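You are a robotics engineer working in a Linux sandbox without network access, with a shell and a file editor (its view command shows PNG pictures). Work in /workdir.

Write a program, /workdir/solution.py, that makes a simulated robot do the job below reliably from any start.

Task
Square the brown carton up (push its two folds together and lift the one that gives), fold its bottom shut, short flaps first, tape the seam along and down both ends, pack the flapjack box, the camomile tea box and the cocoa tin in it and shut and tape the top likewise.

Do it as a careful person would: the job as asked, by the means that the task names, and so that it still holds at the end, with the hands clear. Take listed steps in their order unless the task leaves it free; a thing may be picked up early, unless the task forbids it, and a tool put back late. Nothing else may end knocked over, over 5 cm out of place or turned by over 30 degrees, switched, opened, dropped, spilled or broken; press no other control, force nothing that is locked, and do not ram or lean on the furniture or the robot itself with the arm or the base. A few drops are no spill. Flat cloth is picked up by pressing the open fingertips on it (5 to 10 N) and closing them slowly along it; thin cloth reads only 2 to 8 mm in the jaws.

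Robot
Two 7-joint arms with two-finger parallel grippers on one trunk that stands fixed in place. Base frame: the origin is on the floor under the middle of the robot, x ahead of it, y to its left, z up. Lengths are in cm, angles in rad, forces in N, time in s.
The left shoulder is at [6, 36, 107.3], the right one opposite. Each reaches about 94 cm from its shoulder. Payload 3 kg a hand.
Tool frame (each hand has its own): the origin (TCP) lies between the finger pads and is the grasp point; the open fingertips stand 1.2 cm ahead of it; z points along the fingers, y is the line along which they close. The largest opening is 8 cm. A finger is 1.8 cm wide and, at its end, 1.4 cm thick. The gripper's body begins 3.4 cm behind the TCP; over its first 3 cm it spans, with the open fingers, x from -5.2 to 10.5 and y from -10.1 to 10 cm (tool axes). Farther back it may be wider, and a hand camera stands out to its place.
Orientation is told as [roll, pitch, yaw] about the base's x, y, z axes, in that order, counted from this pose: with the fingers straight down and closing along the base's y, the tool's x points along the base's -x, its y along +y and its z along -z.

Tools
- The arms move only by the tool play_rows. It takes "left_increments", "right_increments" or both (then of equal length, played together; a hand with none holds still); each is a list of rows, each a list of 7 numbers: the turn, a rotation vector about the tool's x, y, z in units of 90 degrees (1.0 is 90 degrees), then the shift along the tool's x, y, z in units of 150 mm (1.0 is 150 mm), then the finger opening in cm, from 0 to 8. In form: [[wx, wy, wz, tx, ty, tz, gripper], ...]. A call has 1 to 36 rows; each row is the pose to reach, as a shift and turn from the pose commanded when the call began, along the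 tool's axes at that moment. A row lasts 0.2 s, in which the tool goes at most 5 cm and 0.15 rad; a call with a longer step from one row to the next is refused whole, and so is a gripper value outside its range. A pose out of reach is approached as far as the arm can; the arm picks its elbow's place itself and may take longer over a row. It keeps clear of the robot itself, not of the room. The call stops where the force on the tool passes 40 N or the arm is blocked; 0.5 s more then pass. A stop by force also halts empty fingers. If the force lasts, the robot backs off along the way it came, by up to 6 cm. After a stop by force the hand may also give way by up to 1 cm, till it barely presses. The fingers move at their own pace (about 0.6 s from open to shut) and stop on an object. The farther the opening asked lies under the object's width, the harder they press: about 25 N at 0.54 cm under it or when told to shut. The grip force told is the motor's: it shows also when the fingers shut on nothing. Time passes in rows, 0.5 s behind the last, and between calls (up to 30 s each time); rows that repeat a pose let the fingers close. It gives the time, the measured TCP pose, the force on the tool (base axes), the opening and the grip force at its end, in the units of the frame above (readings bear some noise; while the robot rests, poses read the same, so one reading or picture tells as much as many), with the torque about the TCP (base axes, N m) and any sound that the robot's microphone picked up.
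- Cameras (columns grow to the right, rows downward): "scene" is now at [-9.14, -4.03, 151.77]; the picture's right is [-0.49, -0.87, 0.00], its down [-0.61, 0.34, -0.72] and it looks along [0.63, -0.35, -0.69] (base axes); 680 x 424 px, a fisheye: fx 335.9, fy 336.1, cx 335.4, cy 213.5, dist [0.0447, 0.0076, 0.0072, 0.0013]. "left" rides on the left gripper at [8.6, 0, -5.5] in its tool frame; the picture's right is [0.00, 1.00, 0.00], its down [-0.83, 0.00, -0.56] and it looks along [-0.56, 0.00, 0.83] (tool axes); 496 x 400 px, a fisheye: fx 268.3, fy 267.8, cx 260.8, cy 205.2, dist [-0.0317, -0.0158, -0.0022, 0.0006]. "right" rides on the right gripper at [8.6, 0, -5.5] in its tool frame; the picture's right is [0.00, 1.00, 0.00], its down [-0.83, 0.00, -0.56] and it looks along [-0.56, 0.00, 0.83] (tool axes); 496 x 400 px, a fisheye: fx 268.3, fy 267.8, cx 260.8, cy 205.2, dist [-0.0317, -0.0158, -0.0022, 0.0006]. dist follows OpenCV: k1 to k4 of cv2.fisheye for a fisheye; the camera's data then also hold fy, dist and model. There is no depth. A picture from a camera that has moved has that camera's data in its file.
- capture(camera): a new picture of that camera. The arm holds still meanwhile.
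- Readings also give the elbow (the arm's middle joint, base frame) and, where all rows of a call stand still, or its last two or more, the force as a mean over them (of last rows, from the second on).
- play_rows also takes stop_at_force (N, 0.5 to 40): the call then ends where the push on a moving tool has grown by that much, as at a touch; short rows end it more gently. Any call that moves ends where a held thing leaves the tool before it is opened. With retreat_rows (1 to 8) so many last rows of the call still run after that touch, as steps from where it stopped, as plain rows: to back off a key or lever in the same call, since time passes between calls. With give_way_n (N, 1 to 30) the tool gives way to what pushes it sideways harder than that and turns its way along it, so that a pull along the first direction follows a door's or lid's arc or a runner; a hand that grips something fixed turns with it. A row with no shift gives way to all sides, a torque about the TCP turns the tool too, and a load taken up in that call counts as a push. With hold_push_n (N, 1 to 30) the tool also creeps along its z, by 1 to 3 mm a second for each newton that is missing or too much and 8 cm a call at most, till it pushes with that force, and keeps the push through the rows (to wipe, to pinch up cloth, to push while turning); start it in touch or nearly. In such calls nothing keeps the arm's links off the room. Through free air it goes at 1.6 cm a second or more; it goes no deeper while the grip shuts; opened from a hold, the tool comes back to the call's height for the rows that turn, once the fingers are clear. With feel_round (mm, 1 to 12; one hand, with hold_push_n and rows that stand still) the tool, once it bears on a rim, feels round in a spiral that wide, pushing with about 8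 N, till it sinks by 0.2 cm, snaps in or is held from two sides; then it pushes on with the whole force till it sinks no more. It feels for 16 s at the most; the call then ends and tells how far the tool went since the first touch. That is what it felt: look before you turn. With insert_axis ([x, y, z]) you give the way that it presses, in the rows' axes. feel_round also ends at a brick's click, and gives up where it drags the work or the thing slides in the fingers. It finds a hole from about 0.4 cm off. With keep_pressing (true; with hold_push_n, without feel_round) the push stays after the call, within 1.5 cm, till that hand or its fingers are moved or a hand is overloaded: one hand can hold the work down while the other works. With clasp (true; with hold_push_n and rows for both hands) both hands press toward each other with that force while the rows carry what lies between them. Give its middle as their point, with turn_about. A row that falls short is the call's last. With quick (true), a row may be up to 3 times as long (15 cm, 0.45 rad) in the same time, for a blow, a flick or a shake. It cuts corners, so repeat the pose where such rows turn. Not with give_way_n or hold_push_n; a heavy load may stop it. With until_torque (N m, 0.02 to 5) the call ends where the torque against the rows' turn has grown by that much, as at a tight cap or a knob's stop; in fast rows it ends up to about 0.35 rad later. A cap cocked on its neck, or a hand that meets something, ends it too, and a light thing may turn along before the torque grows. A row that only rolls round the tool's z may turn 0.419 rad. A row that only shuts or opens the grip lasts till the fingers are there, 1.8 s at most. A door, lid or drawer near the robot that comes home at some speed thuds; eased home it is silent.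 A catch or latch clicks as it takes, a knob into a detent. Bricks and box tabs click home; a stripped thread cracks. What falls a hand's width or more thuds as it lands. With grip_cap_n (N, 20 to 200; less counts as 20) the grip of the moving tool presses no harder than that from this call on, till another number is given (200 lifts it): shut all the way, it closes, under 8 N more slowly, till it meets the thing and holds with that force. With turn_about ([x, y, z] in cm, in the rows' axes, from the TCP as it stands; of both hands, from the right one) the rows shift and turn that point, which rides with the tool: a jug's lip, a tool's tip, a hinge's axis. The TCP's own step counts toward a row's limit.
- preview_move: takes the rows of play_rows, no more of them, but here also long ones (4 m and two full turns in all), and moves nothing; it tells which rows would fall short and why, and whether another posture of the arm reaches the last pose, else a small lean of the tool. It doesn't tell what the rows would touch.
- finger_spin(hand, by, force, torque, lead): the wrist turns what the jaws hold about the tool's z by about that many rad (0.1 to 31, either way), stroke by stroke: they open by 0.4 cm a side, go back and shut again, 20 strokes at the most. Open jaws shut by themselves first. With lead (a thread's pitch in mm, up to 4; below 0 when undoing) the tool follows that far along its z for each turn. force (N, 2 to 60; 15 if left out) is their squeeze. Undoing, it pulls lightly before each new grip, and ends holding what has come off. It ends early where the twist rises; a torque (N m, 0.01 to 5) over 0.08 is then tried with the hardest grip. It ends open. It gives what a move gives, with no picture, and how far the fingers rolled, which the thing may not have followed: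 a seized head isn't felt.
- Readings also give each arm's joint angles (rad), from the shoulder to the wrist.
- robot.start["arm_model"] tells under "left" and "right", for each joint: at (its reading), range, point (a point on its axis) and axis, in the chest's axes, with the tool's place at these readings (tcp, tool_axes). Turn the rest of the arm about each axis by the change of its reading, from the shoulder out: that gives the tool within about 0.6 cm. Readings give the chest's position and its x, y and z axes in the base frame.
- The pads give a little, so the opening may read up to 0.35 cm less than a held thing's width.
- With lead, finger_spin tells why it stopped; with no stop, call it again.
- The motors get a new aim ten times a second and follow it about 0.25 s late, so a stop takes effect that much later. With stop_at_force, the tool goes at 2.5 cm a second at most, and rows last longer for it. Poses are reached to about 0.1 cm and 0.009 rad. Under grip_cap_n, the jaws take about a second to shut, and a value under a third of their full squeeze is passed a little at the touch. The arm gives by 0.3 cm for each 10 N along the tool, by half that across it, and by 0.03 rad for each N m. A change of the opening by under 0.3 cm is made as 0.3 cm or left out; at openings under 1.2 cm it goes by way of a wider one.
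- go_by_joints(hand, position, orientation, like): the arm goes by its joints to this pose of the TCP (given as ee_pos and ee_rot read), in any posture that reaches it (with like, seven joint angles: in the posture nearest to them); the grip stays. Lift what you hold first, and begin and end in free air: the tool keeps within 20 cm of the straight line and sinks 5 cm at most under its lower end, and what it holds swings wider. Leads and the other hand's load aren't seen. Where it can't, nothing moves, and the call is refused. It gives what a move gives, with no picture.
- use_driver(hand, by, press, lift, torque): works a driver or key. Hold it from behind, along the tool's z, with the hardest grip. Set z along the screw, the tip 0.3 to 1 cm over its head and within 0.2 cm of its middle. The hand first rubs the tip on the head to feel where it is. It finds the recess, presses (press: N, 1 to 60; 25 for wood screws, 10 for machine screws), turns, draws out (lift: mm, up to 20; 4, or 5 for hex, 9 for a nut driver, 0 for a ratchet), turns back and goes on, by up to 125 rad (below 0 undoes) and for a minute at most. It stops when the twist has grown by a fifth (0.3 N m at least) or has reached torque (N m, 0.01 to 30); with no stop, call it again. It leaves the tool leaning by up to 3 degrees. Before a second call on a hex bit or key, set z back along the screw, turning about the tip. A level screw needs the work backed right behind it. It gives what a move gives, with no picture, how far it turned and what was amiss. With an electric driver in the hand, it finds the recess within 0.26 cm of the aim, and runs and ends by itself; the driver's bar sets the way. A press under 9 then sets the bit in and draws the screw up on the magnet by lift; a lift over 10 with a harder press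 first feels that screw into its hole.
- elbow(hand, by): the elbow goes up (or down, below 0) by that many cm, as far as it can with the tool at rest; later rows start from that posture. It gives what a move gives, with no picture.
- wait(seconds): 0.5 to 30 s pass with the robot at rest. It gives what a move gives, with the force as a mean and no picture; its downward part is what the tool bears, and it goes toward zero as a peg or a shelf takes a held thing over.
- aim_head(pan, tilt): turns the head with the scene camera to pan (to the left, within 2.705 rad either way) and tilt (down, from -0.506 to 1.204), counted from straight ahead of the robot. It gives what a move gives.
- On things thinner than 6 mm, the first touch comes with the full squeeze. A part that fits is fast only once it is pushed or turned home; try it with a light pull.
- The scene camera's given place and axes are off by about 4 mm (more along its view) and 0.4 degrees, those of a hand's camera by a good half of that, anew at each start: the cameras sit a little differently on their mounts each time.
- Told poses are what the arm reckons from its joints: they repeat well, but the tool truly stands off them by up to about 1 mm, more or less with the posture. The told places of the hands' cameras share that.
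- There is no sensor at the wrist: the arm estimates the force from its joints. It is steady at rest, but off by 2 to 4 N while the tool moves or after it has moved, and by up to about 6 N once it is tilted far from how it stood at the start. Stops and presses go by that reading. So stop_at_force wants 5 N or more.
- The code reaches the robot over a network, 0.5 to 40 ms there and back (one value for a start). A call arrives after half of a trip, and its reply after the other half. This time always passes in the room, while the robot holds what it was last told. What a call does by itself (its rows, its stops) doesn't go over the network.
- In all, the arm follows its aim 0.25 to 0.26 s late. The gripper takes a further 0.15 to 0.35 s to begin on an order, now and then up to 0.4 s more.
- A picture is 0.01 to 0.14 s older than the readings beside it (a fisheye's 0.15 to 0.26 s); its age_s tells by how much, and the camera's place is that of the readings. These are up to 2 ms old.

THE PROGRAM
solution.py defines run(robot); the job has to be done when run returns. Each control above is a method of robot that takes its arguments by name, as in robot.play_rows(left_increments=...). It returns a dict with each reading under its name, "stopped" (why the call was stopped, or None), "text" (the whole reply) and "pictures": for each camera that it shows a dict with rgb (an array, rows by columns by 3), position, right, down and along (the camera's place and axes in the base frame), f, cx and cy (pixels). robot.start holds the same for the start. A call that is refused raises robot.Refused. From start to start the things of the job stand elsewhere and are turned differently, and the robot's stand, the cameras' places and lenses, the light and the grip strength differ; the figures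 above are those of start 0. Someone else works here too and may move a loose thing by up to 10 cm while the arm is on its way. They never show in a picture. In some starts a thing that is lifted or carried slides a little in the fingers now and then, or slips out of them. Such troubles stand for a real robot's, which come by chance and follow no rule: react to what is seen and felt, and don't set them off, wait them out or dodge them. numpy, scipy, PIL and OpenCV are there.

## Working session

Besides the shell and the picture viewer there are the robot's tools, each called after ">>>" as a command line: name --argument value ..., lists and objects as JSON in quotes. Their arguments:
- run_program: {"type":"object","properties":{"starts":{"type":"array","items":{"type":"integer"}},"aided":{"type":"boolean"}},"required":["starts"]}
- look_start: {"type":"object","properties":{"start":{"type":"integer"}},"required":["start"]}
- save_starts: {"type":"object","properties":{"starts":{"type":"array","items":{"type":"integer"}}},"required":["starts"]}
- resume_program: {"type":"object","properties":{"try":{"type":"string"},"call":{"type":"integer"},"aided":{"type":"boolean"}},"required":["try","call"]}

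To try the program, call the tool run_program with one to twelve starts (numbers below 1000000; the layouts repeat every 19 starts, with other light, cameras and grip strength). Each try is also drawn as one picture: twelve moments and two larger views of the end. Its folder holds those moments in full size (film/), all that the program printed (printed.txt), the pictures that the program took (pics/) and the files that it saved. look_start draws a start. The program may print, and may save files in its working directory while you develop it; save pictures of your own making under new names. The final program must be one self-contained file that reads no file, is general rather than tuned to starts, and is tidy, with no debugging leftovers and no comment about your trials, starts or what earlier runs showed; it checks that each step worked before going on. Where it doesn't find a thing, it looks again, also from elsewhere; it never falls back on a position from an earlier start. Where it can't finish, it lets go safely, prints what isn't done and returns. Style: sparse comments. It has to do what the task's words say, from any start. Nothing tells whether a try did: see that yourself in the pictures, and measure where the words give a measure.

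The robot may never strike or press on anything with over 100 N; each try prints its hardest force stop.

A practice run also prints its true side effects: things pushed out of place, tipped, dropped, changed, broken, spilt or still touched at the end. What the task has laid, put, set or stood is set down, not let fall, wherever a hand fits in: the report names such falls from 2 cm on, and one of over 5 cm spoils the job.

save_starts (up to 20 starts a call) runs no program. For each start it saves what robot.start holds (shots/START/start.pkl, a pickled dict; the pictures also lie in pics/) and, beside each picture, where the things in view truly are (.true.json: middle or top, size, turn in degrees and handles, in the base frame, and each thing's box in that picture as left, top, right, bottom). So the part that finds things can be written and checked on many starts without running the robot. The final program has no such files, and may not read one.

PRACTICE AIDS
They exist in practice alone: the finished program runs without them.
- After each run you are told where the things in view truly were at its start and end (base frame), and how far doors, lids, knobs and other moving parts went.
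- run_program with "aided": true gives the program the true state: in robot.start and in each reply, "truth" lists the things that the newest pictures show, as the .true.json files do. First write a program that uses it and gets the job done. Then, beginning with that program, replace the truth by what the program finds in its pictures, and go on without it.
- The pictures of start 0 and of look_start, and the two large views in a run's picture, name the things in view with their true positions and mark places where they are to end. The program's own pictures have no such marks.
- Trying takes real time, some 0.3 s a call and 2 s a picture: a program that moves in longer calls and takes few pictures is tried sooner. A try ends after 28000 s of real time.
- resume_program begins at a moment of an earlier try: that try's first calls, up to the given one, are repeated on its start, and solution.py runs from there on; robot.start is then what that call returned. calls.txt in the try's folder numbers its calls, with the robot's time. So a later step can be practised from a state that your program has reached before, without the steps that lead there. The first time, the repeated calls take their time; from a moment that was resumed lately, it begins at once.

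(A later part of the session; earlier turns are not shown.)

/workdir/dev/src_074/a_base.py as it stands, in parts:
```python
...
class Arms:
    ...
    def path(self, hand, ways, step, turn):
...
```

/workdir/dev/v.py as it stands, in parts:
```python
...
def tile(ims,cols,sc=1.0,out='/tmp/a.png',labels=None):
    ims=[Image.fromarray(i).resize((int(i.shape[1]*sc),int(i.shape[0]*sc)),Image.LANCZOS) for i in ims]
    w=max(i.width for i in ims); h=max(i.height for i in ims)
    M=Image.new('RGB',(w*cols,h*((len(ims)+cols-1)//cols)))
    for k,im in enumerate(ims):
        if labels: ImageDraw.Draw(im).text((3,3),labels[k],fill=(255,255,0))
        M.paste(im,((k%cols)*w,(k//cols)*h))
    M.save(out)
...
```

```bash
cd /workdir && sed -n 1300,1682p solution.py
```

```text
    def tail_hold(self, gun, goal):
        turn = np.clip(wrap(goal.yaw - gun.yaw), -135, 135)
        yaws = [wrap(gun.yaw + k, MIDDLE_YAW['right']) for k in (0, 180)]
        yaw = min(yaws, key=lambda y: max(abs(y - 45), abs(y + turn - 45), 150))
        return Pose(gun.point(-6, 0, GUN_HEIGHT), down(yaw, -10 if yaw == yaws[0] else 10), 6.0), turn

    def drag_gun(self, goal):
        A, gun = self.arms, self.gun
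        hold, turn = self.tail_hold(gun, goal)
        self.go(88, right=hold + Z * 5)
        A.approach('right', hold)
        A.grip('right', 2.25, 0.4)
        ways = []
        for share in np.linspace(0, 1, 9)[1:]:
            self.gun = replace(gun, place=gun.place + (goal.place - gun.place) * share, yaw=gun.yaw + turn * share)
            ways.append(Pose(self.gun.point(-6, 0, GUN_HEIGHT), rot(Z, turn * share) @ hold.R))
        A.move('right', *ways, step=2, turn=0.1)
        A.release('right', 6.0)
        A.travel(right=[ways[-1] + Z * 8])

    def flip_gun(self):
        """Lets the gun swing down from its tail, turns it about its length and lays it down again."""
        A, gun = self.arms, self.gun

        def raised(angle, spin, lift=0.0):
            co, si = cs(angle)
            return Pose(gun.point(19.4 - 28.7 * co, 0, 28.7 * si + 2.6 * co + lift),
                        down(gun.yaw, -30) @ rot(Z, -spin))

        hold = raised(0, 0).opened(5.0)
        A.travel(right=[hold + Z * 5])
        A.approach('right', hold)
        A.grip('right', 2.25, 0.4, force=20)
        A.move('right', *[raised(a, 0) for a in range(10, 61, 10)], raised(60, 0, 4), step=2.5)
        A.move('right', *[raised(60, spin, 4) for spin in (60, 120, 180)])
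        A.move('right', *[raised(a, 180) for a in range(60, -1, -10)], step=2)
        A.release('right', 5.0)
        self.gun = Gun(gun.place, gun.yaw)
        A.travel(right=[A.aim['right'] + Z * 10])

    def bring_gun(self, goal):
        for _ in range(14):
            gun = self.gun or self.see_gun(None)
            ready = gun.lies_at(GUN_READY)
            pose = gun_raised(gun, 0) if ready else self.tail_hold(gun, goal)[0]
            gun = self.see_gun(None if self.awkward(gun) else pose)
            self.gun_home = self.gun_home or gun
            target = GUN_READY if gun.tilt else goal
            if gun.on_edge:
                self.topple_gun()
            elif self.awkward(gun):
                self.rake_gun()
            elif not gun.lies_at(target):
                self.drag_gun(target)
            elif ready and gun.tilt:
                self.flip_gun()
            elif ready or target is self.gun_home:
                return gun
        raise Trouble('the tape gun does not come to its place')

    def take_gun(self):
        A, gun = self.arms, self.bring_gun(GUN_READY)
        hold = gun_raised(gun, 0).opened(6.0)
        A.travel(right=[hold + Z * 4])
        A.approach('right', hold)
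        A.grip('right', 2.25, 0.4)
        self.gun = None
        A.move('right', *[gun_raised(gun, a) for a in (5, 15, 25, 35, 45, 55)], step=2, turn=0.1)

    def roller(self):
        hand = self.arms.aim['right']
        return hand.p + hand.R @ rot(Y, -GUN_PITCH) @ ROLLER

    def lay_gun_down(self):
        """Takes the gun away over the carton, so that it stays above the table, and lays it down nose first."""
        A, box = self.arms, self.carton
        s, t = box.along, box.across
        ways = [gun_raised(GUN_READY, a) for a in (55, 45, 35, 25, 15, 5, 0)]
        if (self.roller() - box.place) @ t > -12:
            tail = A.aim['right'].R @ rot(Y, -GUN_PITCH) @ X
            lean = np.clip(np.degrees(np.arctan2(-tail @ s, tail @ Z)), -50, 36)
            clear = self.roller() + s * np.clip((self.roller() - box.place) @ s, -2, 2)
            A.move('right', gun_pose(clear, t, lean), gun_pose(at_height(clear, box.rim + 3.5), t, lean / 4),
                   gun_pose(at_height(box.place + s * 4 - t * 15, box.rim + 3.5), t, 0), step=3)
        A.move('right', ways[0] + Z * 2, ways[0], step=3, turn=0.1)
        A.move('right', *ways[1:], step=2, turn=0.1)
        A.release('right', 6.0)
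        self.gun = GUN_READY
        A.travel(right=[ways[-1] + Z * 12])

    def fetch_gun(self, stance):
        """Brings the gun to the far end while the left hand goes on holding the seam."""
        A, hold = self.arms, self.arms.aim['left']
        for _ in range(6):
            box = self.see_carton(stance, hands=['right'])
            require(box.taped or box.flaps['right'] > 62, 'the long flaps are not shut')
            try:
                self.take_gun()
                s, t = box.along, box.across
                end = at_height(box.place + s * 15, box.rim - 0.8)
                A.move('right', gun_pose(at_height(end - t * 22, TABLE + 9), t, 0), gun_pose(end - t * 10, t, -30),
                       gun_pose(end, t, -30), step=3, turn=0.1)
                return box
            except Trouble as trouble:
                self.recover(trouble, ['right'])
                A.move('left', hold)
        raise Trouble('the tape gun cannot be held')

    def run_tape(self, box):
        """Rolls tape up the far end, along the seam and down the near end, and cuts it."""
        A, s, t = self.arms, box.along, box.across
        top = at_height(box.place, box.rim + 0.22)

        def pose(along, height, lean):
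            return gun_pose(top + s * along + Z * height, t, lean)

        def roll(*ways, step=0.5, turn=0.06):
            A.move('right', *[pose(*w) for w in ways], step=step, turn=turn)

        def feel(axis, *way):
            """Finds a face with the roller; the arm's giving under a light press confirms the touch."""
            for force in (5, 6, 8):
                touched = A.touch('right', pose(*way), force, 0.1)
                require(touched or force > 5, 'the roller missed the carton')
                found = (self.roller() - top) @ axis
                A.move('right', A.aim['right'] - axis * 0.35)
                if not touched or (A.measured('right').p - A.aim['right'].p) @ axis > 0.19:
                    break
            return found - 0.35

        climb = FAR_END[box.stance]
        roll((14, *climb[0]), step=2, turn=0.12)
        A.sync('right')
        wall = feel(s, 10.8, *climb[0])
        for height, lean in climb:
            roll((wall, height, lean))
        roll(*[(wall - 0.85 + 0.95 * cs(a)[0], 1.05 * cs(a)[1], lean) for a, lean in ((30, -58), (60, -28), (90, 0))])
        roll((wall - 1.45, 2.0, 2))
        level = feel(Z, wall - 1.45, -0.6, 2)
        roll((wall - 1.45, level, 2), (3, level, 2))

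        # The tape holds the flaps now, so the left hand makes way and holds the carton by its edge.
        edges = [tip_at(top + t * 6.3 - s * swing / 10, leaning(toward(box.yaw + 90 + swing), 48), 0.9, 4.0)
                 for swing in (0, 8, 16, 24)]
        edge = next((e for e in edges if spare_reach('left', e) > 5), edges[-1])
        A.move('left', A.aim['left'] + Z * 3, A.aim['left'] + Z * 11 - s * 3 + t * 7, step=1.5)
        with suppress(self.robot.Refused):
            A.repose('left', edge + Z * 10 + t * 3 - s * 3, EDGE_JOINTS)
        A.travel(left=[edge + Z * 5 + t * 3 - s * 3, edge + Z * 0.6])
        A.move('left', edge - Z * 0.95, step=0.3)
        roll((-4, level, 2), step=0.8)
        roll((-10.5, level, 2), step=0.8)
        roll((-12.3, level + 0.15, 2))
        roll((-13.5, level + 0.15, 20), (-13.9, -0.3, 82), step=1, turn=0.12)
        wall = -feel(-s, -10.8, -0.3, 82)
        roll((wall, -0.3, 82), (wall, -4.8, 82))
        for lean in (60, 45, 38, 32, 26):
            if not A.heard('snap'):
                roll((wall, -4.8, lean))
        roll((wall - 2, -4.8, 36), step=1, turn=0.12)
        A.both([edge + Z * 8 + t * 3 - s * 3], [pose(wall - 2, 3, 10)], step=2)

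    def hold_shut(self, box):
        if max(box.long_flaps) < 25:
            box = self.bring_to_place(self.fold_short_flaps(self.bring_to_place(box)))
        if not box.shut:
            return self.fold_long_flaps(box)
        self.go(box.rim + 13, left=self.seam_hold(box, -4))
        self.arms.move('left', self.seam_hold(box, 1.15), step=0.3)

    def sealed(self, box):
        """Checks the tape, looking more squarely at the ends where in doubt."""
        for hand, swing in (('right', -20), ('left', 160)):
            if box.shut and self.eyes.untaped(self.views, box):
                side = toward(box.yaw + swing)
                self.go(**{hand: within_reach(hand, Pose(at_height(box.place + side * 18, box.rim + 12),
                                                         leaning(side, 0), 8.0))})
                self.views.append(self.view(hand))
        return box.shut and not self.eyes.untaped(self.views, box)

    def seal(self, stance):
        for _ in range(4):
            if not self.gun:
                self.bring_gun(GUN_READY)
            box = self.see_carton(stance)
            if self.sealed(box):
                return
            self.hold_shut(box)
            self.run_tape(self.fetch_gun(stance))
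            self.lay_gun_down()
        raise Trouble('the tape does not hold')

    # Turning over and packing

    def turn_over(self):
        """Clasps the carton between the hands and rolls it end over end."""
        A, box = self.arms, self.see_carton(BOTTOM_UP, UPRIGHT)
        if box.stance == UPRIGHT:
            return

        def clasp(angle, stand_off, lift=0.0):
            co, si = cs(angle)
            share = angle / 180
            t = toward(box.yaw + (SEAM_YAW - box.yaw) * share + 90)
            height = max(11.5 * co, -7.35 * co) + 11.35 * si + lift
            middle = box.place + (self.work - box.place) * share + Z * height
            pivot = leaning(rot(Z, 12 * (1 - share) * (box.yaw < SEAM_YAW - 4)) @ t, 60)
            return (tip_at(middle + t * (7.85 + stand_off), pivot, -0.9),
                    tip_at(middle - t * (7.85 + stand_off), frame(t, -Z) @ rot(Z, angle), gap=8.0))

        def play(*states, **options):
            pairs = [clasp(*state) for state in states]
            A.both([p[0] for p in pairs], [p[1] for p in pairs], **options)

        left, right = clasp(0, 2.5)
        self.go(right=ASIDE['right'])
        A.repose('right', right - box.across * 10 + Z * 14, FLIP_JOINTS)
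        A.travel(left=[left + Z * 12, left], right=[right + Z * 2 - box.across * 2, right], step=3)
        play((0, 0.5), (0, -0.35), step=0.5)
        require(A.force('left') @ box.across > 3 and A.force('right') @ box.across < -3, 'the carton is not clasped')
        self.carton = Carton(UPRIGHT, self.work, SEAM_YAW)
        play(*[(angle, -0.35, 0.8) for angle in range(0, 181, 5)])
        play((180, -0.35), step=0.4)
        play((180, 3), step=1)
        left, right = clasp(180, 6)
        A.travel(left=[left + Z * 22], right=[right + Z * 22 - self.carton.across * 6])
        A.repose('right', self.look_pose('right', self.work), LOOK_JOINTS['right'])

    def spread_flaps(self):
        """Bends the long top flaps out of the way."""
        box = self.see_carton(UPRIGHT)
        if min(box.long_flaps) > -25:
            box = self.bring_to_place(box)
        box = self.bend_out(box, -110)
        require(max(box.long_flaps) < -40, 'the top flaps are not spread')

    def raise_flaps(self):
        """Pushes the spread flaps nearly upright again, from both sides at once."""
        pushes = dict.fromkeys(HANDS, 8)
        for _ in range(5):
            box = self.see_carton(UPRIGHT)
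            if min(box.long_flaps) > -18:
                return

            def pushing(side, angle):
                spot = box.flap_point(side, angle, FLAP) - Z * 1.2 if angle < 0 else box.flap_point(side, angle, 6.3)
                return tip_at(spot, leaning(box.outward(side), max(angle, 0)), -0.9)

            pushes = {h: pushes[h] + 7 * (box.flaps[h] <= -18) for h in HANDS}
            self.go(box.rim + 13, **{h: pushing(h, box.flaps[h]) + box.outward(h) * 2 for h in HANDS})
            strokes = {h: [pushing(h, a) for a in np.linspace(box.flaps[h], pushes[h], 10)] for h in HANDS}
            self.arms.play(strokes, step=0.8)
            self.arms.play({h: [pushing(h, -25) + box.outward(h) * 2] for h in HANDS}, step=1.5)
        raise Trouble('the top flaps do not come up')

    def put_in(self, name):
        A, box = self.arms, self.see_carton(UPRIGHT)
        s, t = box.along, box.across
        self.go(right=ASIDE['right'])
        pitch, offset, aside = PACKING[name]
        hold = self.take(name, [(pitch, offset)], PACKING_DEPTH, 99)
        if not hold:
            self.park(name, 99)
            hold = self.take(name, [(pitch, offset)], PACKING_DEPTH, 99)
        require(hold, f'the {name} cannot be taken')
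        width, height = self.items[name].size[1], self.items[name].size[2] - PACKING_DEPTH
        R, middle = down(box.yaw - 90, pitch), box.place + t * aside
        under = [i.place[2] + i.size[2] for i in self.inside.values() if i.distance(middle) < 2.6]
        goal = Pose(at_height(middle + s * 0.3, max(under + [TABLE + 0.5]) + height), R, 0.0)
        ways = [hold.opened(0.0) + Z * 2, (goal + t * 24).at(90), (goal + t * 20).at(97), goal.at(97)]
        A.play({'left': A.unwound('left', ways)})
        A.sync('left')

        # The hand is nearly as long as the carton, so it has to lean to reach an end.
        def leant(angle, lift=0.0):
            co, si = cs(angle)
            spot = middle - s * 4.3 * (angle / 35) ** 1.5 + Z * (0.9 + height * co + width / 2 * si + lift)
            return Pose(spot, rot(t, angle) @ R)

        if name == TIN or name == TEA and under:
            A.move('left', goal.at(91), leant(0, 1.5 + 5.6 * bool(under)), step=1.5)
            A.move('left', *[leant(a, 0.8 + (35 - a) / 4 * bool(under)) for a in (12, 24, 35)], leant(35),
                   step=0.6, turn=0.08)
            A.release('left')
            A.move('left', leant(35, 3), leant(18, 3.5), leant(0, 4), step=1, turn=0.1)
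        else:
            A.move('left', goal.at(91), goal + Z * 1.5, step=1.5)
            self.set_down(goal, width + 1.2)
        A.move('left', A.aim['left'].at(101), step=2)

    def look_inside(self, name):
        box = self.carton
        self.go(102, left=Pose(at_height(box.place + box.across * 1.3, 102), down(box.yaw - 90, 10), 8.0))
        return self.eyes.packed(self.view('left'), name, box)

    def pack(self):
        for name in PACKING:
            for _ in range(6):
                if name in self.inside:
                    break
                try:
                    self.put_in(name)
                except Trouble as trouble:
                    self.recover(trouble)
                packed = self.look_inside(name)
                if packed:
                    self.inside[name] = packed
                    del self.items[name]
                else:
                    self.find_item(name)
            require(name in self.inside, f'the {name} is not in the carton')

    def put_gun_back(self):
        self.go(left=ASIDE['left'])
        self.bring_gun(self.gun_home)
        self.go(**ASIDE)

    def recover(self, trouble, hands=HANDS):
        """Puts down what is held, opens the hands and backs them off."""
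        print('Trouble:', trouble)
        A = self.arms
        A.sync(*hands)

        def unload():
            if 'right' in hands and A.held['right'] and not self.gun:
                self.lay_gun_down()

        def lower():
            for h in hands:
                if A.held[h]:
                    A.touch(h, A.aim[h].at(TABLE + 1.5), 6, 0.3)

        def let_go():
            A.held.update(dict.fromkeys(hands, 0.0))
            A.play({h: [A.aim[h].opened(min(8.0, A.width(h) + 1.5))] for h in hands})

        def back_off():
            A.play({h: [A.aim[h] - A.aim[h].R[:, 2] * 2 + Z * 3] for h in hands if A.aim[h].p[2] < 104}, step=1.5)
            A.play({h: [within_reach(h, A.aim[h].at(max(A.aim[h].p[2], 90)))] for h in hands}, step=2)

        def straighten():
            for h in hands:
                if A.aim[h].R[2, 2] > -0.6 or A.joints(h)[5] < 0:
                    with suppress(Trouble):
                        A.travel(**{h: [A.aim[h].at(max(A.aim[h].p[2], 106))]})
                    A.repose(h, ASIDE[h].at(110), REST_JOINTS)

        for action in (unload, lower, let_go, back_off, straighten):
            with suppress(Trouble, self.robot.Refused):
                action()

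    def attempt(self, step):
        for _ in range(6):
            try:
                step()
                return True
            except Exception as trouble:
                self.recover(trouble)
        return False

    def steps(self):
        return [('look round', self.survey), ('clear the table', self.clear_table),
                ('square the carton up', self.square_up),
                ('shut and tape the bottom', lambda: self.seal(BOTTOM_UP)),
                ('turn the carton over', self.turn_over), ('open its top', self.spread_flaps),
                ('pack the three things', self.pack), ('raise the top flaps', self.raise_flaps),
                ('shut and tape the top', lambda: self.seal(UPRIGHT)),
                ('put the tape gun back', self.put_gun_back)]


def run(robot):
    job = Job(robot)
    steps = job.steps()
    while steps and job.attempt(steps[0][1]):
        steps.pop(0)
    if not steps:
        print('The carton is packed and taped.')
        return
    print('Not done:', '; '.join(name for name, _ in steps))
    if job.gun_home and len(steps) > 1:
        job.attempt(job.put_gun_back)
    job.attempt(lambda: job.go(**ASIDE))
```

```bash
cd /workdir && grep -n -i "block\|stopped\|left the" runs/074_start52/calls.txt | head -30; wc -l runs/074_start52/calls.txt; head -5 runs/074_start52/calls.txt; cat dev/v.py
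```

```text
596 runs/074_start52/calls.txt
1 1.2 s aim_head
2 3.1 s play_rows
3 4.1 s wait
4 4.1 s capture
5 4.2 s capture
import sys, glob, pickle, os, cv2, numpy as np
from PIL import Image, ImageDraw
def loadp(f):
    p=pickle.load(open(f,'rb'))
    if 'rgb' in p: p['rgb']=cv2.imdecode(p['rgb'],1)
    else:
        d=os.path.dirname(f); A=sorted(glob.glob(d+'/*.pkl')); B=[b for b in sorted(glob.glob(d+'/pics/*.png')) if not os.path.basename(b).startswith('000')]
        p['rgb']=np.array(Image.open(B[A.index(f)]).convert('RGB'))
    return p
def find(run,n): return glob.glob(f'/workdir/runs/{run}*/{int(n):03d}_*.pkl')[0]
def tile(ims,cols,sc=1.0,out='/tmp/a.png',labels=None):
    ims=[Image.fromarray(i).resize((int(i.shape[1]*sc),int(i.shape[0]*sc)),Image.LANCZOS) for i in ims]
    w=max(i.width for i in ims); h=max(i.height for i in ims)
    M=Image.new('RGB',(w*cols,h*((len(ims)+cols-1)//cols)))
    for k,im in enumerate(ims):
        if labels: ImageDraw.Draw(im).text((3,3),labels[k],fill=(255,255,0))
        M.paste(im,((k%cols)*w,(k//cols)*h))
    M.save(out)
if __name__=='__main__':
    if os.path.exists('/tmp/a.png'): os.remove('/tmp/a.png')
    ims=[];L=[]
    for a in sys.argv[3:]:
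        if ':' in a: run,a=a.split(':')
        if a[0]=='f': im=np.array(Image.open(glob.glob(f'/workdir/runs/{run}*/film/{int(a[1:]):02d}_*')[0]).convert('RGB')); im=cv2.resize(im,(496,im.shape[0]*496//im.shape[1]),interpolation=cv2.INTER_AREA)
        else:
            p=loadp(find(run,a)); im=p['rgb'][24:,100:596] if p['camera']=='scene' else p['rgb'][::-1,::-1]
        ims.append(np.ascontiguousarray(im)); L.append(run+':'+a)
    tile(ims,int(sys.argv[1]),float(sys.argv[2]),labels=L)
```

View /workdir/runs/074_start52/film.png

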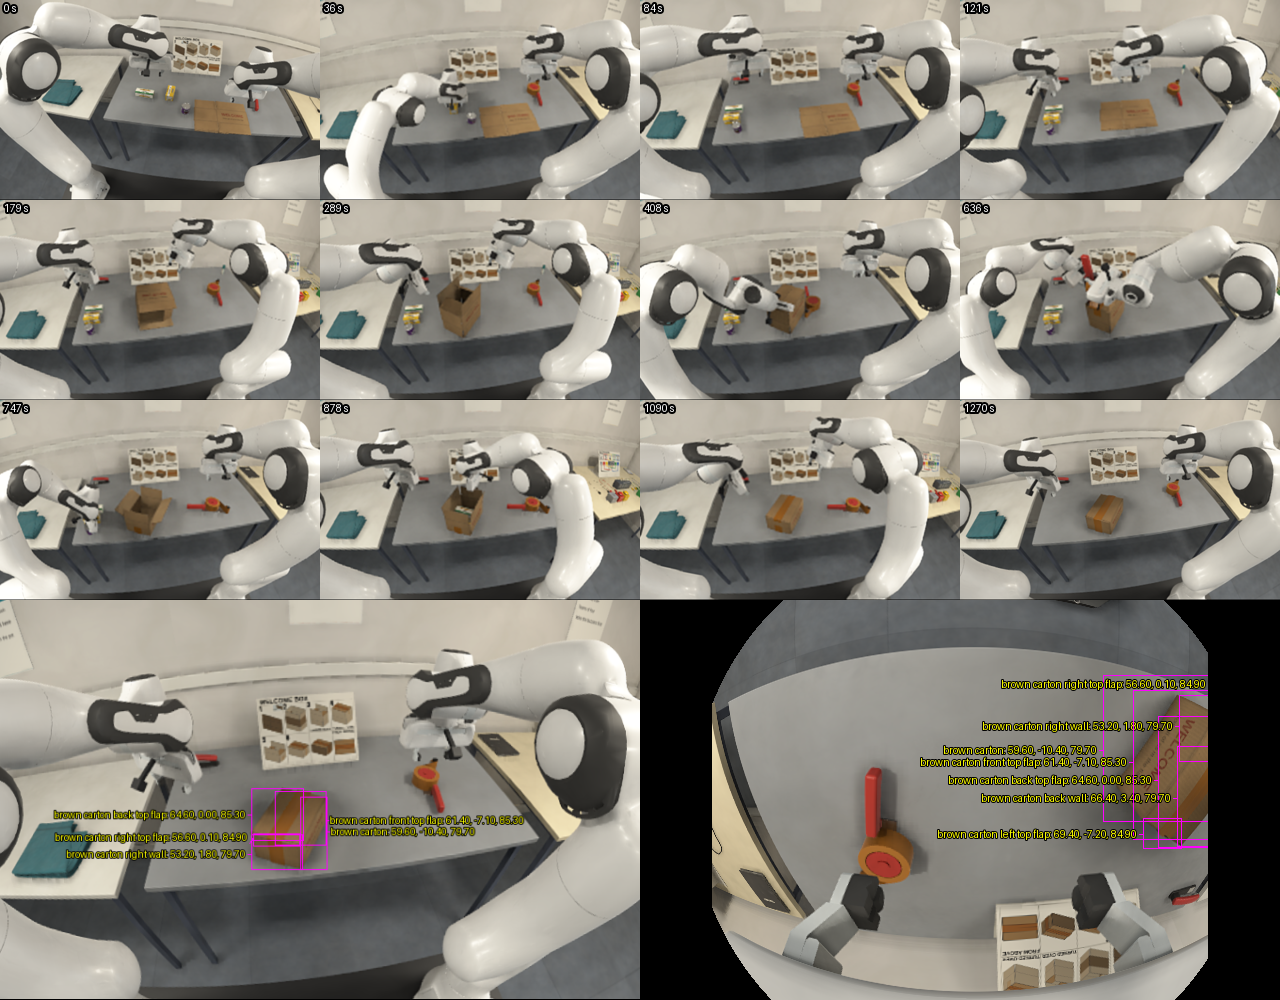

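```bash
cd /workdir && awk '$2>370 && $2<620' runs/074_start52/calls.txt | tr '\n' ';' | sed 's/play_rows/P/g; s/ s / /g'; echo; ls runs/074_start52/pics/*.png | xargs -n1 basename | tr '\n' ' '; cat runs/074_start52/pics/004_left.json
```

```text
182 372.5 P;183 374.0 P;184 377.7 P;185 378.8 P;186 380.5 P;187 385.0 P;188 387.2 go_by_joints;189 388.3 P;190 389.3 wait;191 389.3 capture;192 390.8 P;193 394.1 P;194 395.6 P;195 398.3 P;196 401.9 P;197 403.1 P;198 403.8 P;199 404.5 P;200 408.2 go_by_joints;201 408.9 P;202 412.8 P;203 413.8 wait;204 413.8 capture;205 420.1 P;206 421.1 wait;207 421.1 capture;208 422.6 P;209 423.6 wait;210 423.6 capture;211 427.0 P;212 429.1 P;213 431.6 P;214 432.5 P;215 433.8 P;216 434.9 P;217 435.6 P;218 440.1 P;219 441.1 wait;220 441.1 capture;221 447.5 P;222 448.5 wait;223 448.5 capture;224 452.0 P;225 454.0 P;226 457.4 P;227 458.5 P;228 459.9 P;229 461.2 P;230 461.9 P;231 465.8 P;232 467.8 go_by_joints;233 468.8 wait;234 468.8 capture;235 475.2 P;236 476.2 wait;237 476.2 capture;238 479.8 P;239 481.9 P;240 484.3 P;241 485.4 P;242 486.9 P;243 488.0 P;244 488.8 P;245 492.7 P;246 493.7 wait;247 493.7 capture;248 500.3 P;249 501.3 wait;250 501.3 capture;251 505.5 P;252 507.4 P;253 509.7 P;254 510.4 P;255 514.9 P;256 516.8 P;257 519.1 P;258 522.2 go_by_joints;259 523.3 P;260 524.3 wait;261 524.3 capture;262 527.0 P;263 530.9 P;264 532.4 P;265 537.7 P;266 539.0 P;267 540.0 P;268 543.8 P;269 546.4 go_by_joints;270 547.5 P;271 548.5 wait;272 548.5 capture;273 550.8 P;274 554.1 P;275 555.6 P;276 558.5 P;277 562.6 P;278 564.8 P;279 569.6 P;280 570.3 P;281 571.0 P;282 571.7 P;283 572.6 P;284 573.5 P;285 574.4 P;286 582.1 P;287 587.0 P;288 588.3 P;289 591.5 P;290 592.2 P;291 593.0 P;292 596.9 P;293 599.4 P;294 602.8 go_by_joints;295 604.1 P;296 605.8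 P;297 608.1 P;298 610.4 P;299 611.7 P;300 618.0 P;
000_left.png 000_right.png 000_scene.png 004_left.png 005_right.png 010_left.png 025_left.png 039_left.png 049_left.png 053_left.png 066_left.png 069_left.png 084_right.png 093_right.png 122_left.png 123_right.png 138_left.png 139_right.png 143_left.png 144_right.png 156_left.png 157_right.png 165_left.png 166_right.png 177_left.png 178_right.png 189_left.png 190_right.png 212_right.png 218_right.png 230_right.png 244_right.png 247_right.png 250_right.png 261_right.png 264_right.png 276_right.png 279_right.png 290_right.png 293_right.png 305_right.png 317_right.png 365_left.png 366_right.png 369_left.png 370_right.png 384_left.png 385_right.png 392_left.png 393_right.png 396_left.png 397_right.png 401_left.png 404_left.png 417_left.png 421_left.png 422_right.png 426_left.png 439_left.png 442_left.png 443_right.png 447_left.png 460_left.png 463_left.png 464_right.png 470_left.png 471_right.png 474_left.png 475_right.png 485_left.png 486_right.png 496_left.png 497_right.png 517_right.png 523_right.png 573_left.png 574_right.png 577_right.png 580_left.png 585_right.png 590_right.png 637_left.png 638_right.png 644_right.png 655_right.png {"position": [49.48, 12.0, 118.45], "right": [-0.0009, 1.0, -0.0003], "down": [0.8273, 0.0009, 0.5618], "along": [0.5618, 0.0003, -0.8273], "f": 268.3, "cx": 260.8, "cy": 205.2, "fy": 267.8, "dist": [-0.0317, -0.0158, -0.0022, 0.0006], "model": "fisheye", "age_s": 0.232}
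```

```bash
cd /workdir && cat > dev/w.py <<'E'
import sys, glob, numpy as np
from PIL import Image
sys.path.insert(0,'/workdir/dev')
from v import tile
ims=[];L=[]
for a in sys.argv[3:]:
    if ':' in a: run,a=a.split(':')
    f=glob.glob(f'/workdir/runs/{run}*/pics/{int(a):03d}_*.png')[0]
    im=np.array(Image.open(f).convert('RGB'))
    if 'scene' not in f: im=im[::-1,::-1]
    ims.append(np.ascontiguousarray(im)); L.append(run+':'+f.split('/')[-1][:-4])
tile(ims,int(sys.argv[1]),float(sys.argv[2]),labels=L)
E
python dev/w.py 4 0.8 074_start52:230 244 247 250 261 264 276 279 290 293 305 317
```

```text
(no output)
```

View /tmp/a.png

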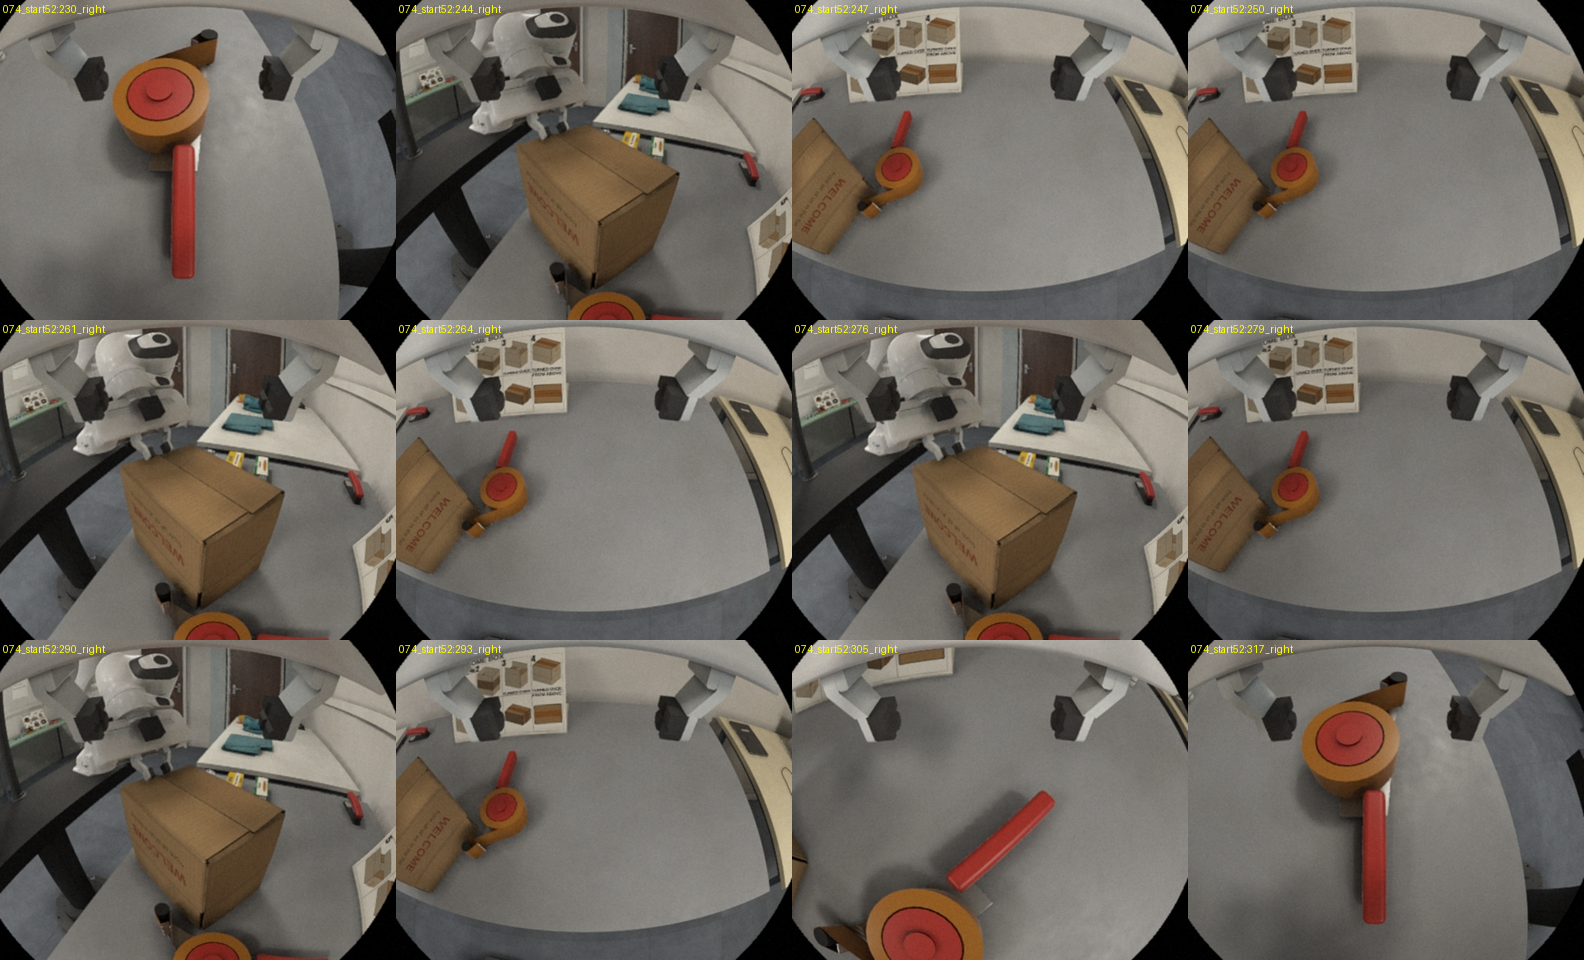

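```bash
cd /workdir && cat dev/kin.py | head -80; sed -n 1,40p dev/t_gun.py; cat dev/pv.py; cat src/z_dev.py
```

```text
import pickle, sys
sys.path.insert(0,'/workdir/dev')
from lib import *
S=pickle.load(open('/workdir/shots/1/start.pkl','rb'))
M=S['arm_model']; CH=V(0,0,107.3)
def rv(a,t):
    K=np.array([[0,-a[2],a[1]],[a[2],0,-a[0]],[-a[1],a[0],0]])
    return np.eye(3)+np.sin(t)*K+(1-np.cos(t))*K@K
class Kin:
    def __init__(s,h):
        m=M[h]; s.h=h
        s.at=np.array(m['at']); s.rng=np.array(m['range']); s.pt=np.array(m['point'])+CH
        s.ax=np.array([unit(a) for a in m['axis']]); s.tcp=np.array(m['tcp'])+CH
        s.R=Rot.from_matrix(np.array(m['tool_axes']).T).as_matrix()
    def fk(s,q,full=False):
        R=np.eye(3); t=np.zeros(3); P=[];Ax=[]
        for i in range(7):
            P.append(R@s.pt[i]+t); Ax.append(R@s.ax[i])
            Ri=rv(s.ax[i],q[i]-s.at[i]); t=R@(s.pt[i]-Ri@s.pt[i])+t; R=R@Ri
        p=R@s.tcp+t; Rt=R@s.R
        return (p,Rt,np.array(P),np.array(Ax)) if full else (p,Rt)
    def ik(s,p,R,q0,pull=None,it=80,margin=0.08):
        q=np.array(q0,float); lo,hi=s.rng[:,0]+margin,s.rng[:,1]-margin
        for k in range(it):
            pp,RR,P,Ax=s.fk(q,True)
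            e=np.r_[(p-pp)/30,Rot.from_matrix(R@RR.T).as_rotvec()]
            J=np.vstack([np.cross(Ax,pp-P).T/30,Ax.T])
            Ji=J.T@np.linalg.inv(J@J.T+1e-3*np.eye(6))
            dq=Ji@e
            if k<it-10:
                u=(2*q-lo-hi)/(hi-lo); g=-0.25*u**7
                if pull is not None: g=g+0.1*(pull-q)
                dq+=(np.eye(7)-Ji@J)@g
            n=np.abs(dq).max()
            if n>0.3: dq*=0.3/n
            q=np.clip(q+dq,lo,hi)
        pp,RR=s.fk(q)
        return q,np.linalg.norm(p-pp),np.degrees(angle_between(R,RR))
    def margin(s,q): return np.minimum(q-s.rng[:,0],s.rng[:,1]-q)
    def sols(s,p,R,n=24,seed=0):
        rg=np.random.default_rng(seed); out=[]
        for i in range(n):
            q0=s.at if i==0 else rg.uniform(s.rng[:,0],s.rng[:,1])*0.7+0.3*s.rng.mean(1)
            q,e,a=s.ik(p,R,q0)
            if e<0.1 and a<0.5 and all(np.abs(q-o).max()>0.5 for o in out): out.append(q)
        return out
    def show(s,q,tag=''):
        p,R,P,_=s.fk(q,True)
        print(tag,s.h[0],'q',np.round(q,2),'m%.2f@%d'%(s.margin(q).min(),s.margin(q).argmin()+1),'elbow',np.round(P[3]),'wrist',np.round(P[4]))
K={h:Kin(h) for h in ('left','right')}
def track(h,poses,q0=None,verbose=True,names=None):
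    k=K[h]
    if q0 is None:
        S_=k.sols(*poses[0]); 
        if not S_: print(h,'no start'); return
        q0=min(S_,key=lambda q:np.abs(q-k.at)[:3].sum())
    q=q0
    for i,(p,R) in enumerate(poses):
        q,e,a=k.ik(p,R,q)
        if verbose: k.show(q,'%s %s'%(names[i] if names else i,'' if e<0.1 and a<0.5 else 'FAIL %.1f %.0f'%(e,a)))
    return q
exec(open('/workdir/dev/pv.py').read())
from multiprocessing import Pool
def one(f):
    v=mk(f); t=TE.gun(v); t0=time.time()
    fits=[(*gun_shape(*k).locate([v],EY.likely_places(v,["red"],18 if k[1]<0 else 4.4),range(-180,180,10),2),k) for k in GUN_STANCES]
    sc,p,y,k=max(fits,key=lambda x:x[0])
    return '%s %s best %s %s'%(f[14:-10],' '.join('%.2f'%x[0] for x in fits),k,'true %d err %.1f,%.1f %.1f'%(t.tilt,*(p-t.place)[:2],wrap(y-t.yaw)) if t and p is not None else 'no truth')+' %.0fs'%(time.time()-t0)
F=[]
for a in sys.argv[1:]:
    if ':' in a: run,a=a.split(':')
    F.append(find(run,a))
print('\n'.join(Pool(2).map(one,F)))
import sys,glob,pickle,os,time,json; sys.path.insert(0,'/workdir/dev')
from v import loadp,find,tile
R_=lambda f: open('/workdir/src/'+f).read()
exec(R_('a_base.py')+R_('b_things.py')+R_('c_see.py'))
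TRUTH=False
exec(R_('z_dev.py').split('class Counting')[0].replace('def print(','def _print(')); exec('def brief'+R_('z_dev.py').split('def brief')[1].split('def logged')[0])
class FA(Arms):
    def __init__(self,r): self.reply=r
def mk(f):
    p=loadp(f); v=View(p,FA(p['reply'])); v.pic=p; v.file=f; return v
def files(pat): return sorted(glob.glob('/workdir/runs/'+pat))
TE=TrueEyes()
EY=Eyes()
def draw(v,shape,place,yaw,im=None,col=(0,255,0)):
    im=v.pic['rgb'].copy() if im is None else im; R=rot(Z,yaw); P=shape.edges[:,0]; P=P[shape.visible(P,(v.position-place)@R)]
    for x,y in v.pixels(place+P@R.T): cv2.circle(im,(int(x*16),int(y*16)),10,col,-1,cv2.LINE_AA,4)
    return im
def up(im): return np.ascontiguousarray(im[::-1,::-1])
def truth_at(v):
    return v
import pickle, os, sys, time, traceback
np.set_printoptions(precision=1, suppress=True)
say = print


def print(*a):
    with open('log.txt', 'a') as f: say(*a, file=f)
    if str(a[0]).startswith(('Trouble', 'FAILED', 'DONE', 'Not done')): say(JOB.robot.n, ' '.join(map(str, a))[:90])


def facts(views):
    T = {}
    for v in views:
        v = v if isinstance(v, dict) else v.picture
        T.update({t['name'].replace('brown carton ', ''): t for t in v.get('truth', [])})
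    return T


class TrueEyes:
    def table_edges(self, views):
        p = views[0] if isinstance(views[0], dict) else views[0].picture
        def prof(P):
            d = P - p['position']; x, y, z = d @ p['right'], d @ p['down'], d @ p['along']
            r = np.hypot(x, y); t = np.arctan2(r, z); k = p['dist']
            s = t * (1 + k[0]*t**2 + k[1]*t**4 + k[2]*t**6 + k[3]*t**8) / r
            g = cv2.remap(p['rgb'], (p['f']*x*s+p['cx']).astype('f4'), (p['fy']*y*s+p['cy']).astype('f4'), 1).astype(float).mean(2)
            return np.log(np.median(g, 1))
        xs = np.arange(43, 58, .2); ys = np.arange(28, 60, .2)
        g = prof(np.stack(np.broadcast_arrays(xs[:, None], np.arange(-10, 28, .5)[None], 74.), -1)); f = xs[2:-2][np.argmax(g[4:]-g[:-4])]
        g = prof(np.stack(np.broadcast_arrays(np.arange(57, 85, .5)[None], ys[:, None], 74.), -1)); l = ys[2:-2][np.argmax((g[:-4]-g[4:]) > 0.15)+1]
        return f, l

    def flat_carton(self, views):
        c = TrueEyes.carton(self, views, None, [LYING])
        return c

    def carton(self, views, guess, stances):
        T = facts(views)
        if TRUTH and 'brown carton' not in T: T = {**facts([JOB.arms.picture('scene')]), **T}
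        c = T.get('brown carton')
        if not c: return None
        skew = next((T[k]['now'] if 'back' not in k else 180 - T[k]['now'] for k in ('left wall', 'right wall', 'back wall') if k in T), 87)
        p = V(*c['centre'][:2], TABLE)
        if c['tilt'] < 30: return Carton(LYING, p, c['yaw'], skew)
        up = c['centre'][2] < 83
        a = toward(c['yaw']); n = toward(c['yaw'] + (-90 if up else 90))
        M = p + a * 7.5 * cs(skew)[0] + n * 7.67
        end = 'top' if up else 'bottom'
        names = dict(right='front', left='back', near='right' if up else 'left', far='left' if up else 'right')
        flaps = {k: T.get(f'{v} {end} flap', {}).get('now', 90) for k, v in names.items()}
        return Carton(UPRIGHT if up else BOTTOM_UP, M, wrap(c['yaw'] + 180 * up), skew, flaps)

    def gun(self, view):
        g = facts([view]).get('red tape gun')
        if not g: return None
        u = toward(g['yaw']); v = toward(g['yaw'] + 90); c = V(*g['centre'][:2], TABLE)
        over = (V(*g['handles'][0]) - c) @ v > 0
        return Gun(c - 4.2 * u + (1.5 if over else -1.5) * v, g['yaw'], 90 if 45 < g['tilt'] < 135 else 180 * int(over))

    def item(self, view, name, guess=None):
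        t = facts([view]).get(name)
        if not t: return None
        L, W, H = SIZES[name]
        if 45 < t['tilt'] < 135: W, H = H, W
        return Block(V(*t['centre'][:2], TABLE), t['yaw'], (L, W, H), name)


class Counting:
    def __init__(self, robot, n):
        self.r, self.n, self.Refused, self.start, self.stage = robot, n, robot.Refused, robot.start, ''
    def __getattr__(self, name):
        def call(**kw):
            self.n += 1
            out = getattr(self.r, name)(**kw)
            if name == 'capture':
                pic = out['pictures'][kw['camera']]; pic['truth'] = out.get('truth', [])
                pic['camera'], pic['call'], pic['stage'] = kw['camera'], self.n, self.stage
                pic['reply'] = {k: v for k, v in JOB.arms.reply.items() if k.startswith(('left_', 'right_'))}
                pic['guess'] = repr(JOB.carton)
                pickle.dump({**pic, 'rgb': cv2.imencode('.png', pic['rgb'])[1]}, open('%03d_%s.pkl' % (self.n, kw['camera']), 'wb'))
            elif 'out of reach' in out['text']:
                print('  SHORT', self.n, [l[:6] + l[22:] for l in out['text'].split('\n') if 'out of reach' in l])
            if name == 'play_rows' and TRACE[0] <= self.n <= TRACE[1]:
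                self.n += 1; c = TrueEyes.carton(None, [self.r.capture(camera='scene')], None, None)
                print('   T', self.n, [f.name + ':%d' % f.lineno for f in traceback.extract_stack() if f.name not in ('move', 'play', 'both', 'call', 'travel')][-1], brief(c), V(*out['left_contact_force']), V(*out['right_contact_force']))
            if name != 'capture' and out['stopped'] and 'as was asked' not in out['stopped']: print('  STOP', self.n, out['stopped'][:110])
            return out
        return call


def brief(x):
    if isinstance(x, Carton): return '%s (%.1f,%.1f) %.1f sk%.0f %s' % (x.stance, *x.place[:2], x.yaw, x.skew, ' '.join('%s%.0f' % (k[0], v) for k, v in x.flaps.items()) + ' TAPED' * x.taped)
    if isinstance(x, Gun): return '(%.1f,%.1f) %.1f %s' % (*x.place[:2], x.yaw, 'TILT %d' % x.tilt if x.tilt else '')
    if isinstance(x, Block): return '%s (%.1f,%.1f) %.0f h%.1f' % (x.name[:4], *x.place[:2], x.yaw, x.size[2])
    return str(np.round(x, 1) if isinstance(x, tuple) else x)


SCORE, _best = [0], best


def best(fits):
    out = _best(fits); SCORE[0] = out[0]
    return out


def logged(name):
    f = getattr(Eyes, name)
    def g(self, *a, **k):
        t0 = time.process_time(); out = f(self, *a, **k); extra = ''
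        first = a[0] if isinstance(a[0], list) else [a[0]]
        if facts(first) and not TRUTH and hasattr(TrueEyes, name): extra = ' | true ' + brief(getattr(TrueEyes, name)(self, *a, **k))
        print(' ', JOB.robot.n, name, '%.2f' % SCORE[0], brief(out) if out is None or not isinstance(out, (int, np.integer)) else out, extra, '%.0fs' % (time.process_time() - t0) if time.process_time() - t0 > 3 else '')
        return out
    setattr(Eyes, name, g)


def note(self, way, top, s):
    A = self.arms; m = A.measured('right'); q = m.p + m.R @ rot(Y, -GUN_PITCH) @ ROLLER - top; F = A.force('right')
    T = rot(Y, GUN_PITCH) @ m.R.T @ V(*A.reply['right_torque'])
    snd = ' '.join(l for l in A.reply['text'].split('\n') if 'heard' in l)
    print('    %.1f,%.1f,%d d%.2f,%.2f F%.0f,%.0f T%.2f w%.2f L%.0f %s' % (*way, q @ s - way[0], q[2] - way[1], F @ s, F[2], T[2], A.width('right'), A.force('left')[2], 'r' * snd.count('rip') + 'S' * snd.count('snap')))


def run(robot):
    global JOB
    for n in ('table_edges', 'flat_carton', 'carton', 'gun', 'item', 'untaped', 'packed'):
        if hasattr(Eyes, n): logged(n)
    move = Arms.move
    def mv(A, *a, **k):
        out = move(A, *a, **k); f = sys._getframe(1)
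        if f.f_code.co_name == 'roll': note(JOB, f.f_locals['ways'][-1], f.f_back.f_locals['top'], f.f_back.f_locals['s'])
        if f.f_code.co_name == 'touch' and f.f_back.f_code.co_name == 'set_down' and out:
            print('    set down %.2f off' % (A.measured(a[0]).p[2] - f.f_back.f_locals['goal'].p[2]), k['stop_at_force'], A.force(a[0]))
        if f.f_code.co_name == 'feel':
            print('    feel %d %.2f gives %.2f' % (f.f_locals['force'], f.f_locals['found'], (A.measured('right').p - A.aim['right'].p) @ f.f_locals['axis']))
        return out
    Arms.move = mv
    recover = Job.recover
    def rec(job, trouble, *a):
        print('  at', job.robot.n, type(trouble).__name__, [f.name + ':%d' % f.lineno for f in traceback.extract_tb(trouble.__traceback__)][:8], job.arms.force('left'), job.arms.force('right'), job.arms.width('left'), job.arms.width('right'), job.arms.aim['left'].p, job.arms.aim['right'].p)
        job.robot.capture(camera='scene'); recover(job, trouble, *a)
    Job.recover = rec
    grip = Arms.grip
    def gr(A, hand, *a, **k):
        try: grip(A, hand, *a, **k)
        finally: print('    grip', hand, A.width(hand), A.reply[hand + '_grip_force'])
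    Arms.grip = gr
    JOB = job = Job(Counting(robot, RESUME['call'] if RESUME else 0))
    first = 0
    if RESUME:
        first = RESUME['stage']
        for k, v in eval(RESUME['state'], {**globals(), 'array': np.array, 'np': np}).items(): setattr(job, k, v)
        for h in HANDS: job.arms.aim[h].gap = job.arms.width(h) if job.arms.width(h) < 7.7 else 8.0
    for i, (name, step) in enumerate(job.steps()):
        if i < first or i > LAST: continue
        job.robot.stage = name
        with np.printoptions(precision=3):
            state = repr({k: v for k, v in vars(job).items() if k not in ('robot', 'arms', 'eyes', 'views', 'lookouts', 'unload')})
        open('stages.txt', 'a').write(repr(dict(stage=i, call=job.robot.n, state=state)) + '\n')
        print('==', i, name, job.robot.n)
        if not job.attempt(step):
            print('FAILED', name); return
    print('DONE', job.robot.n)
```

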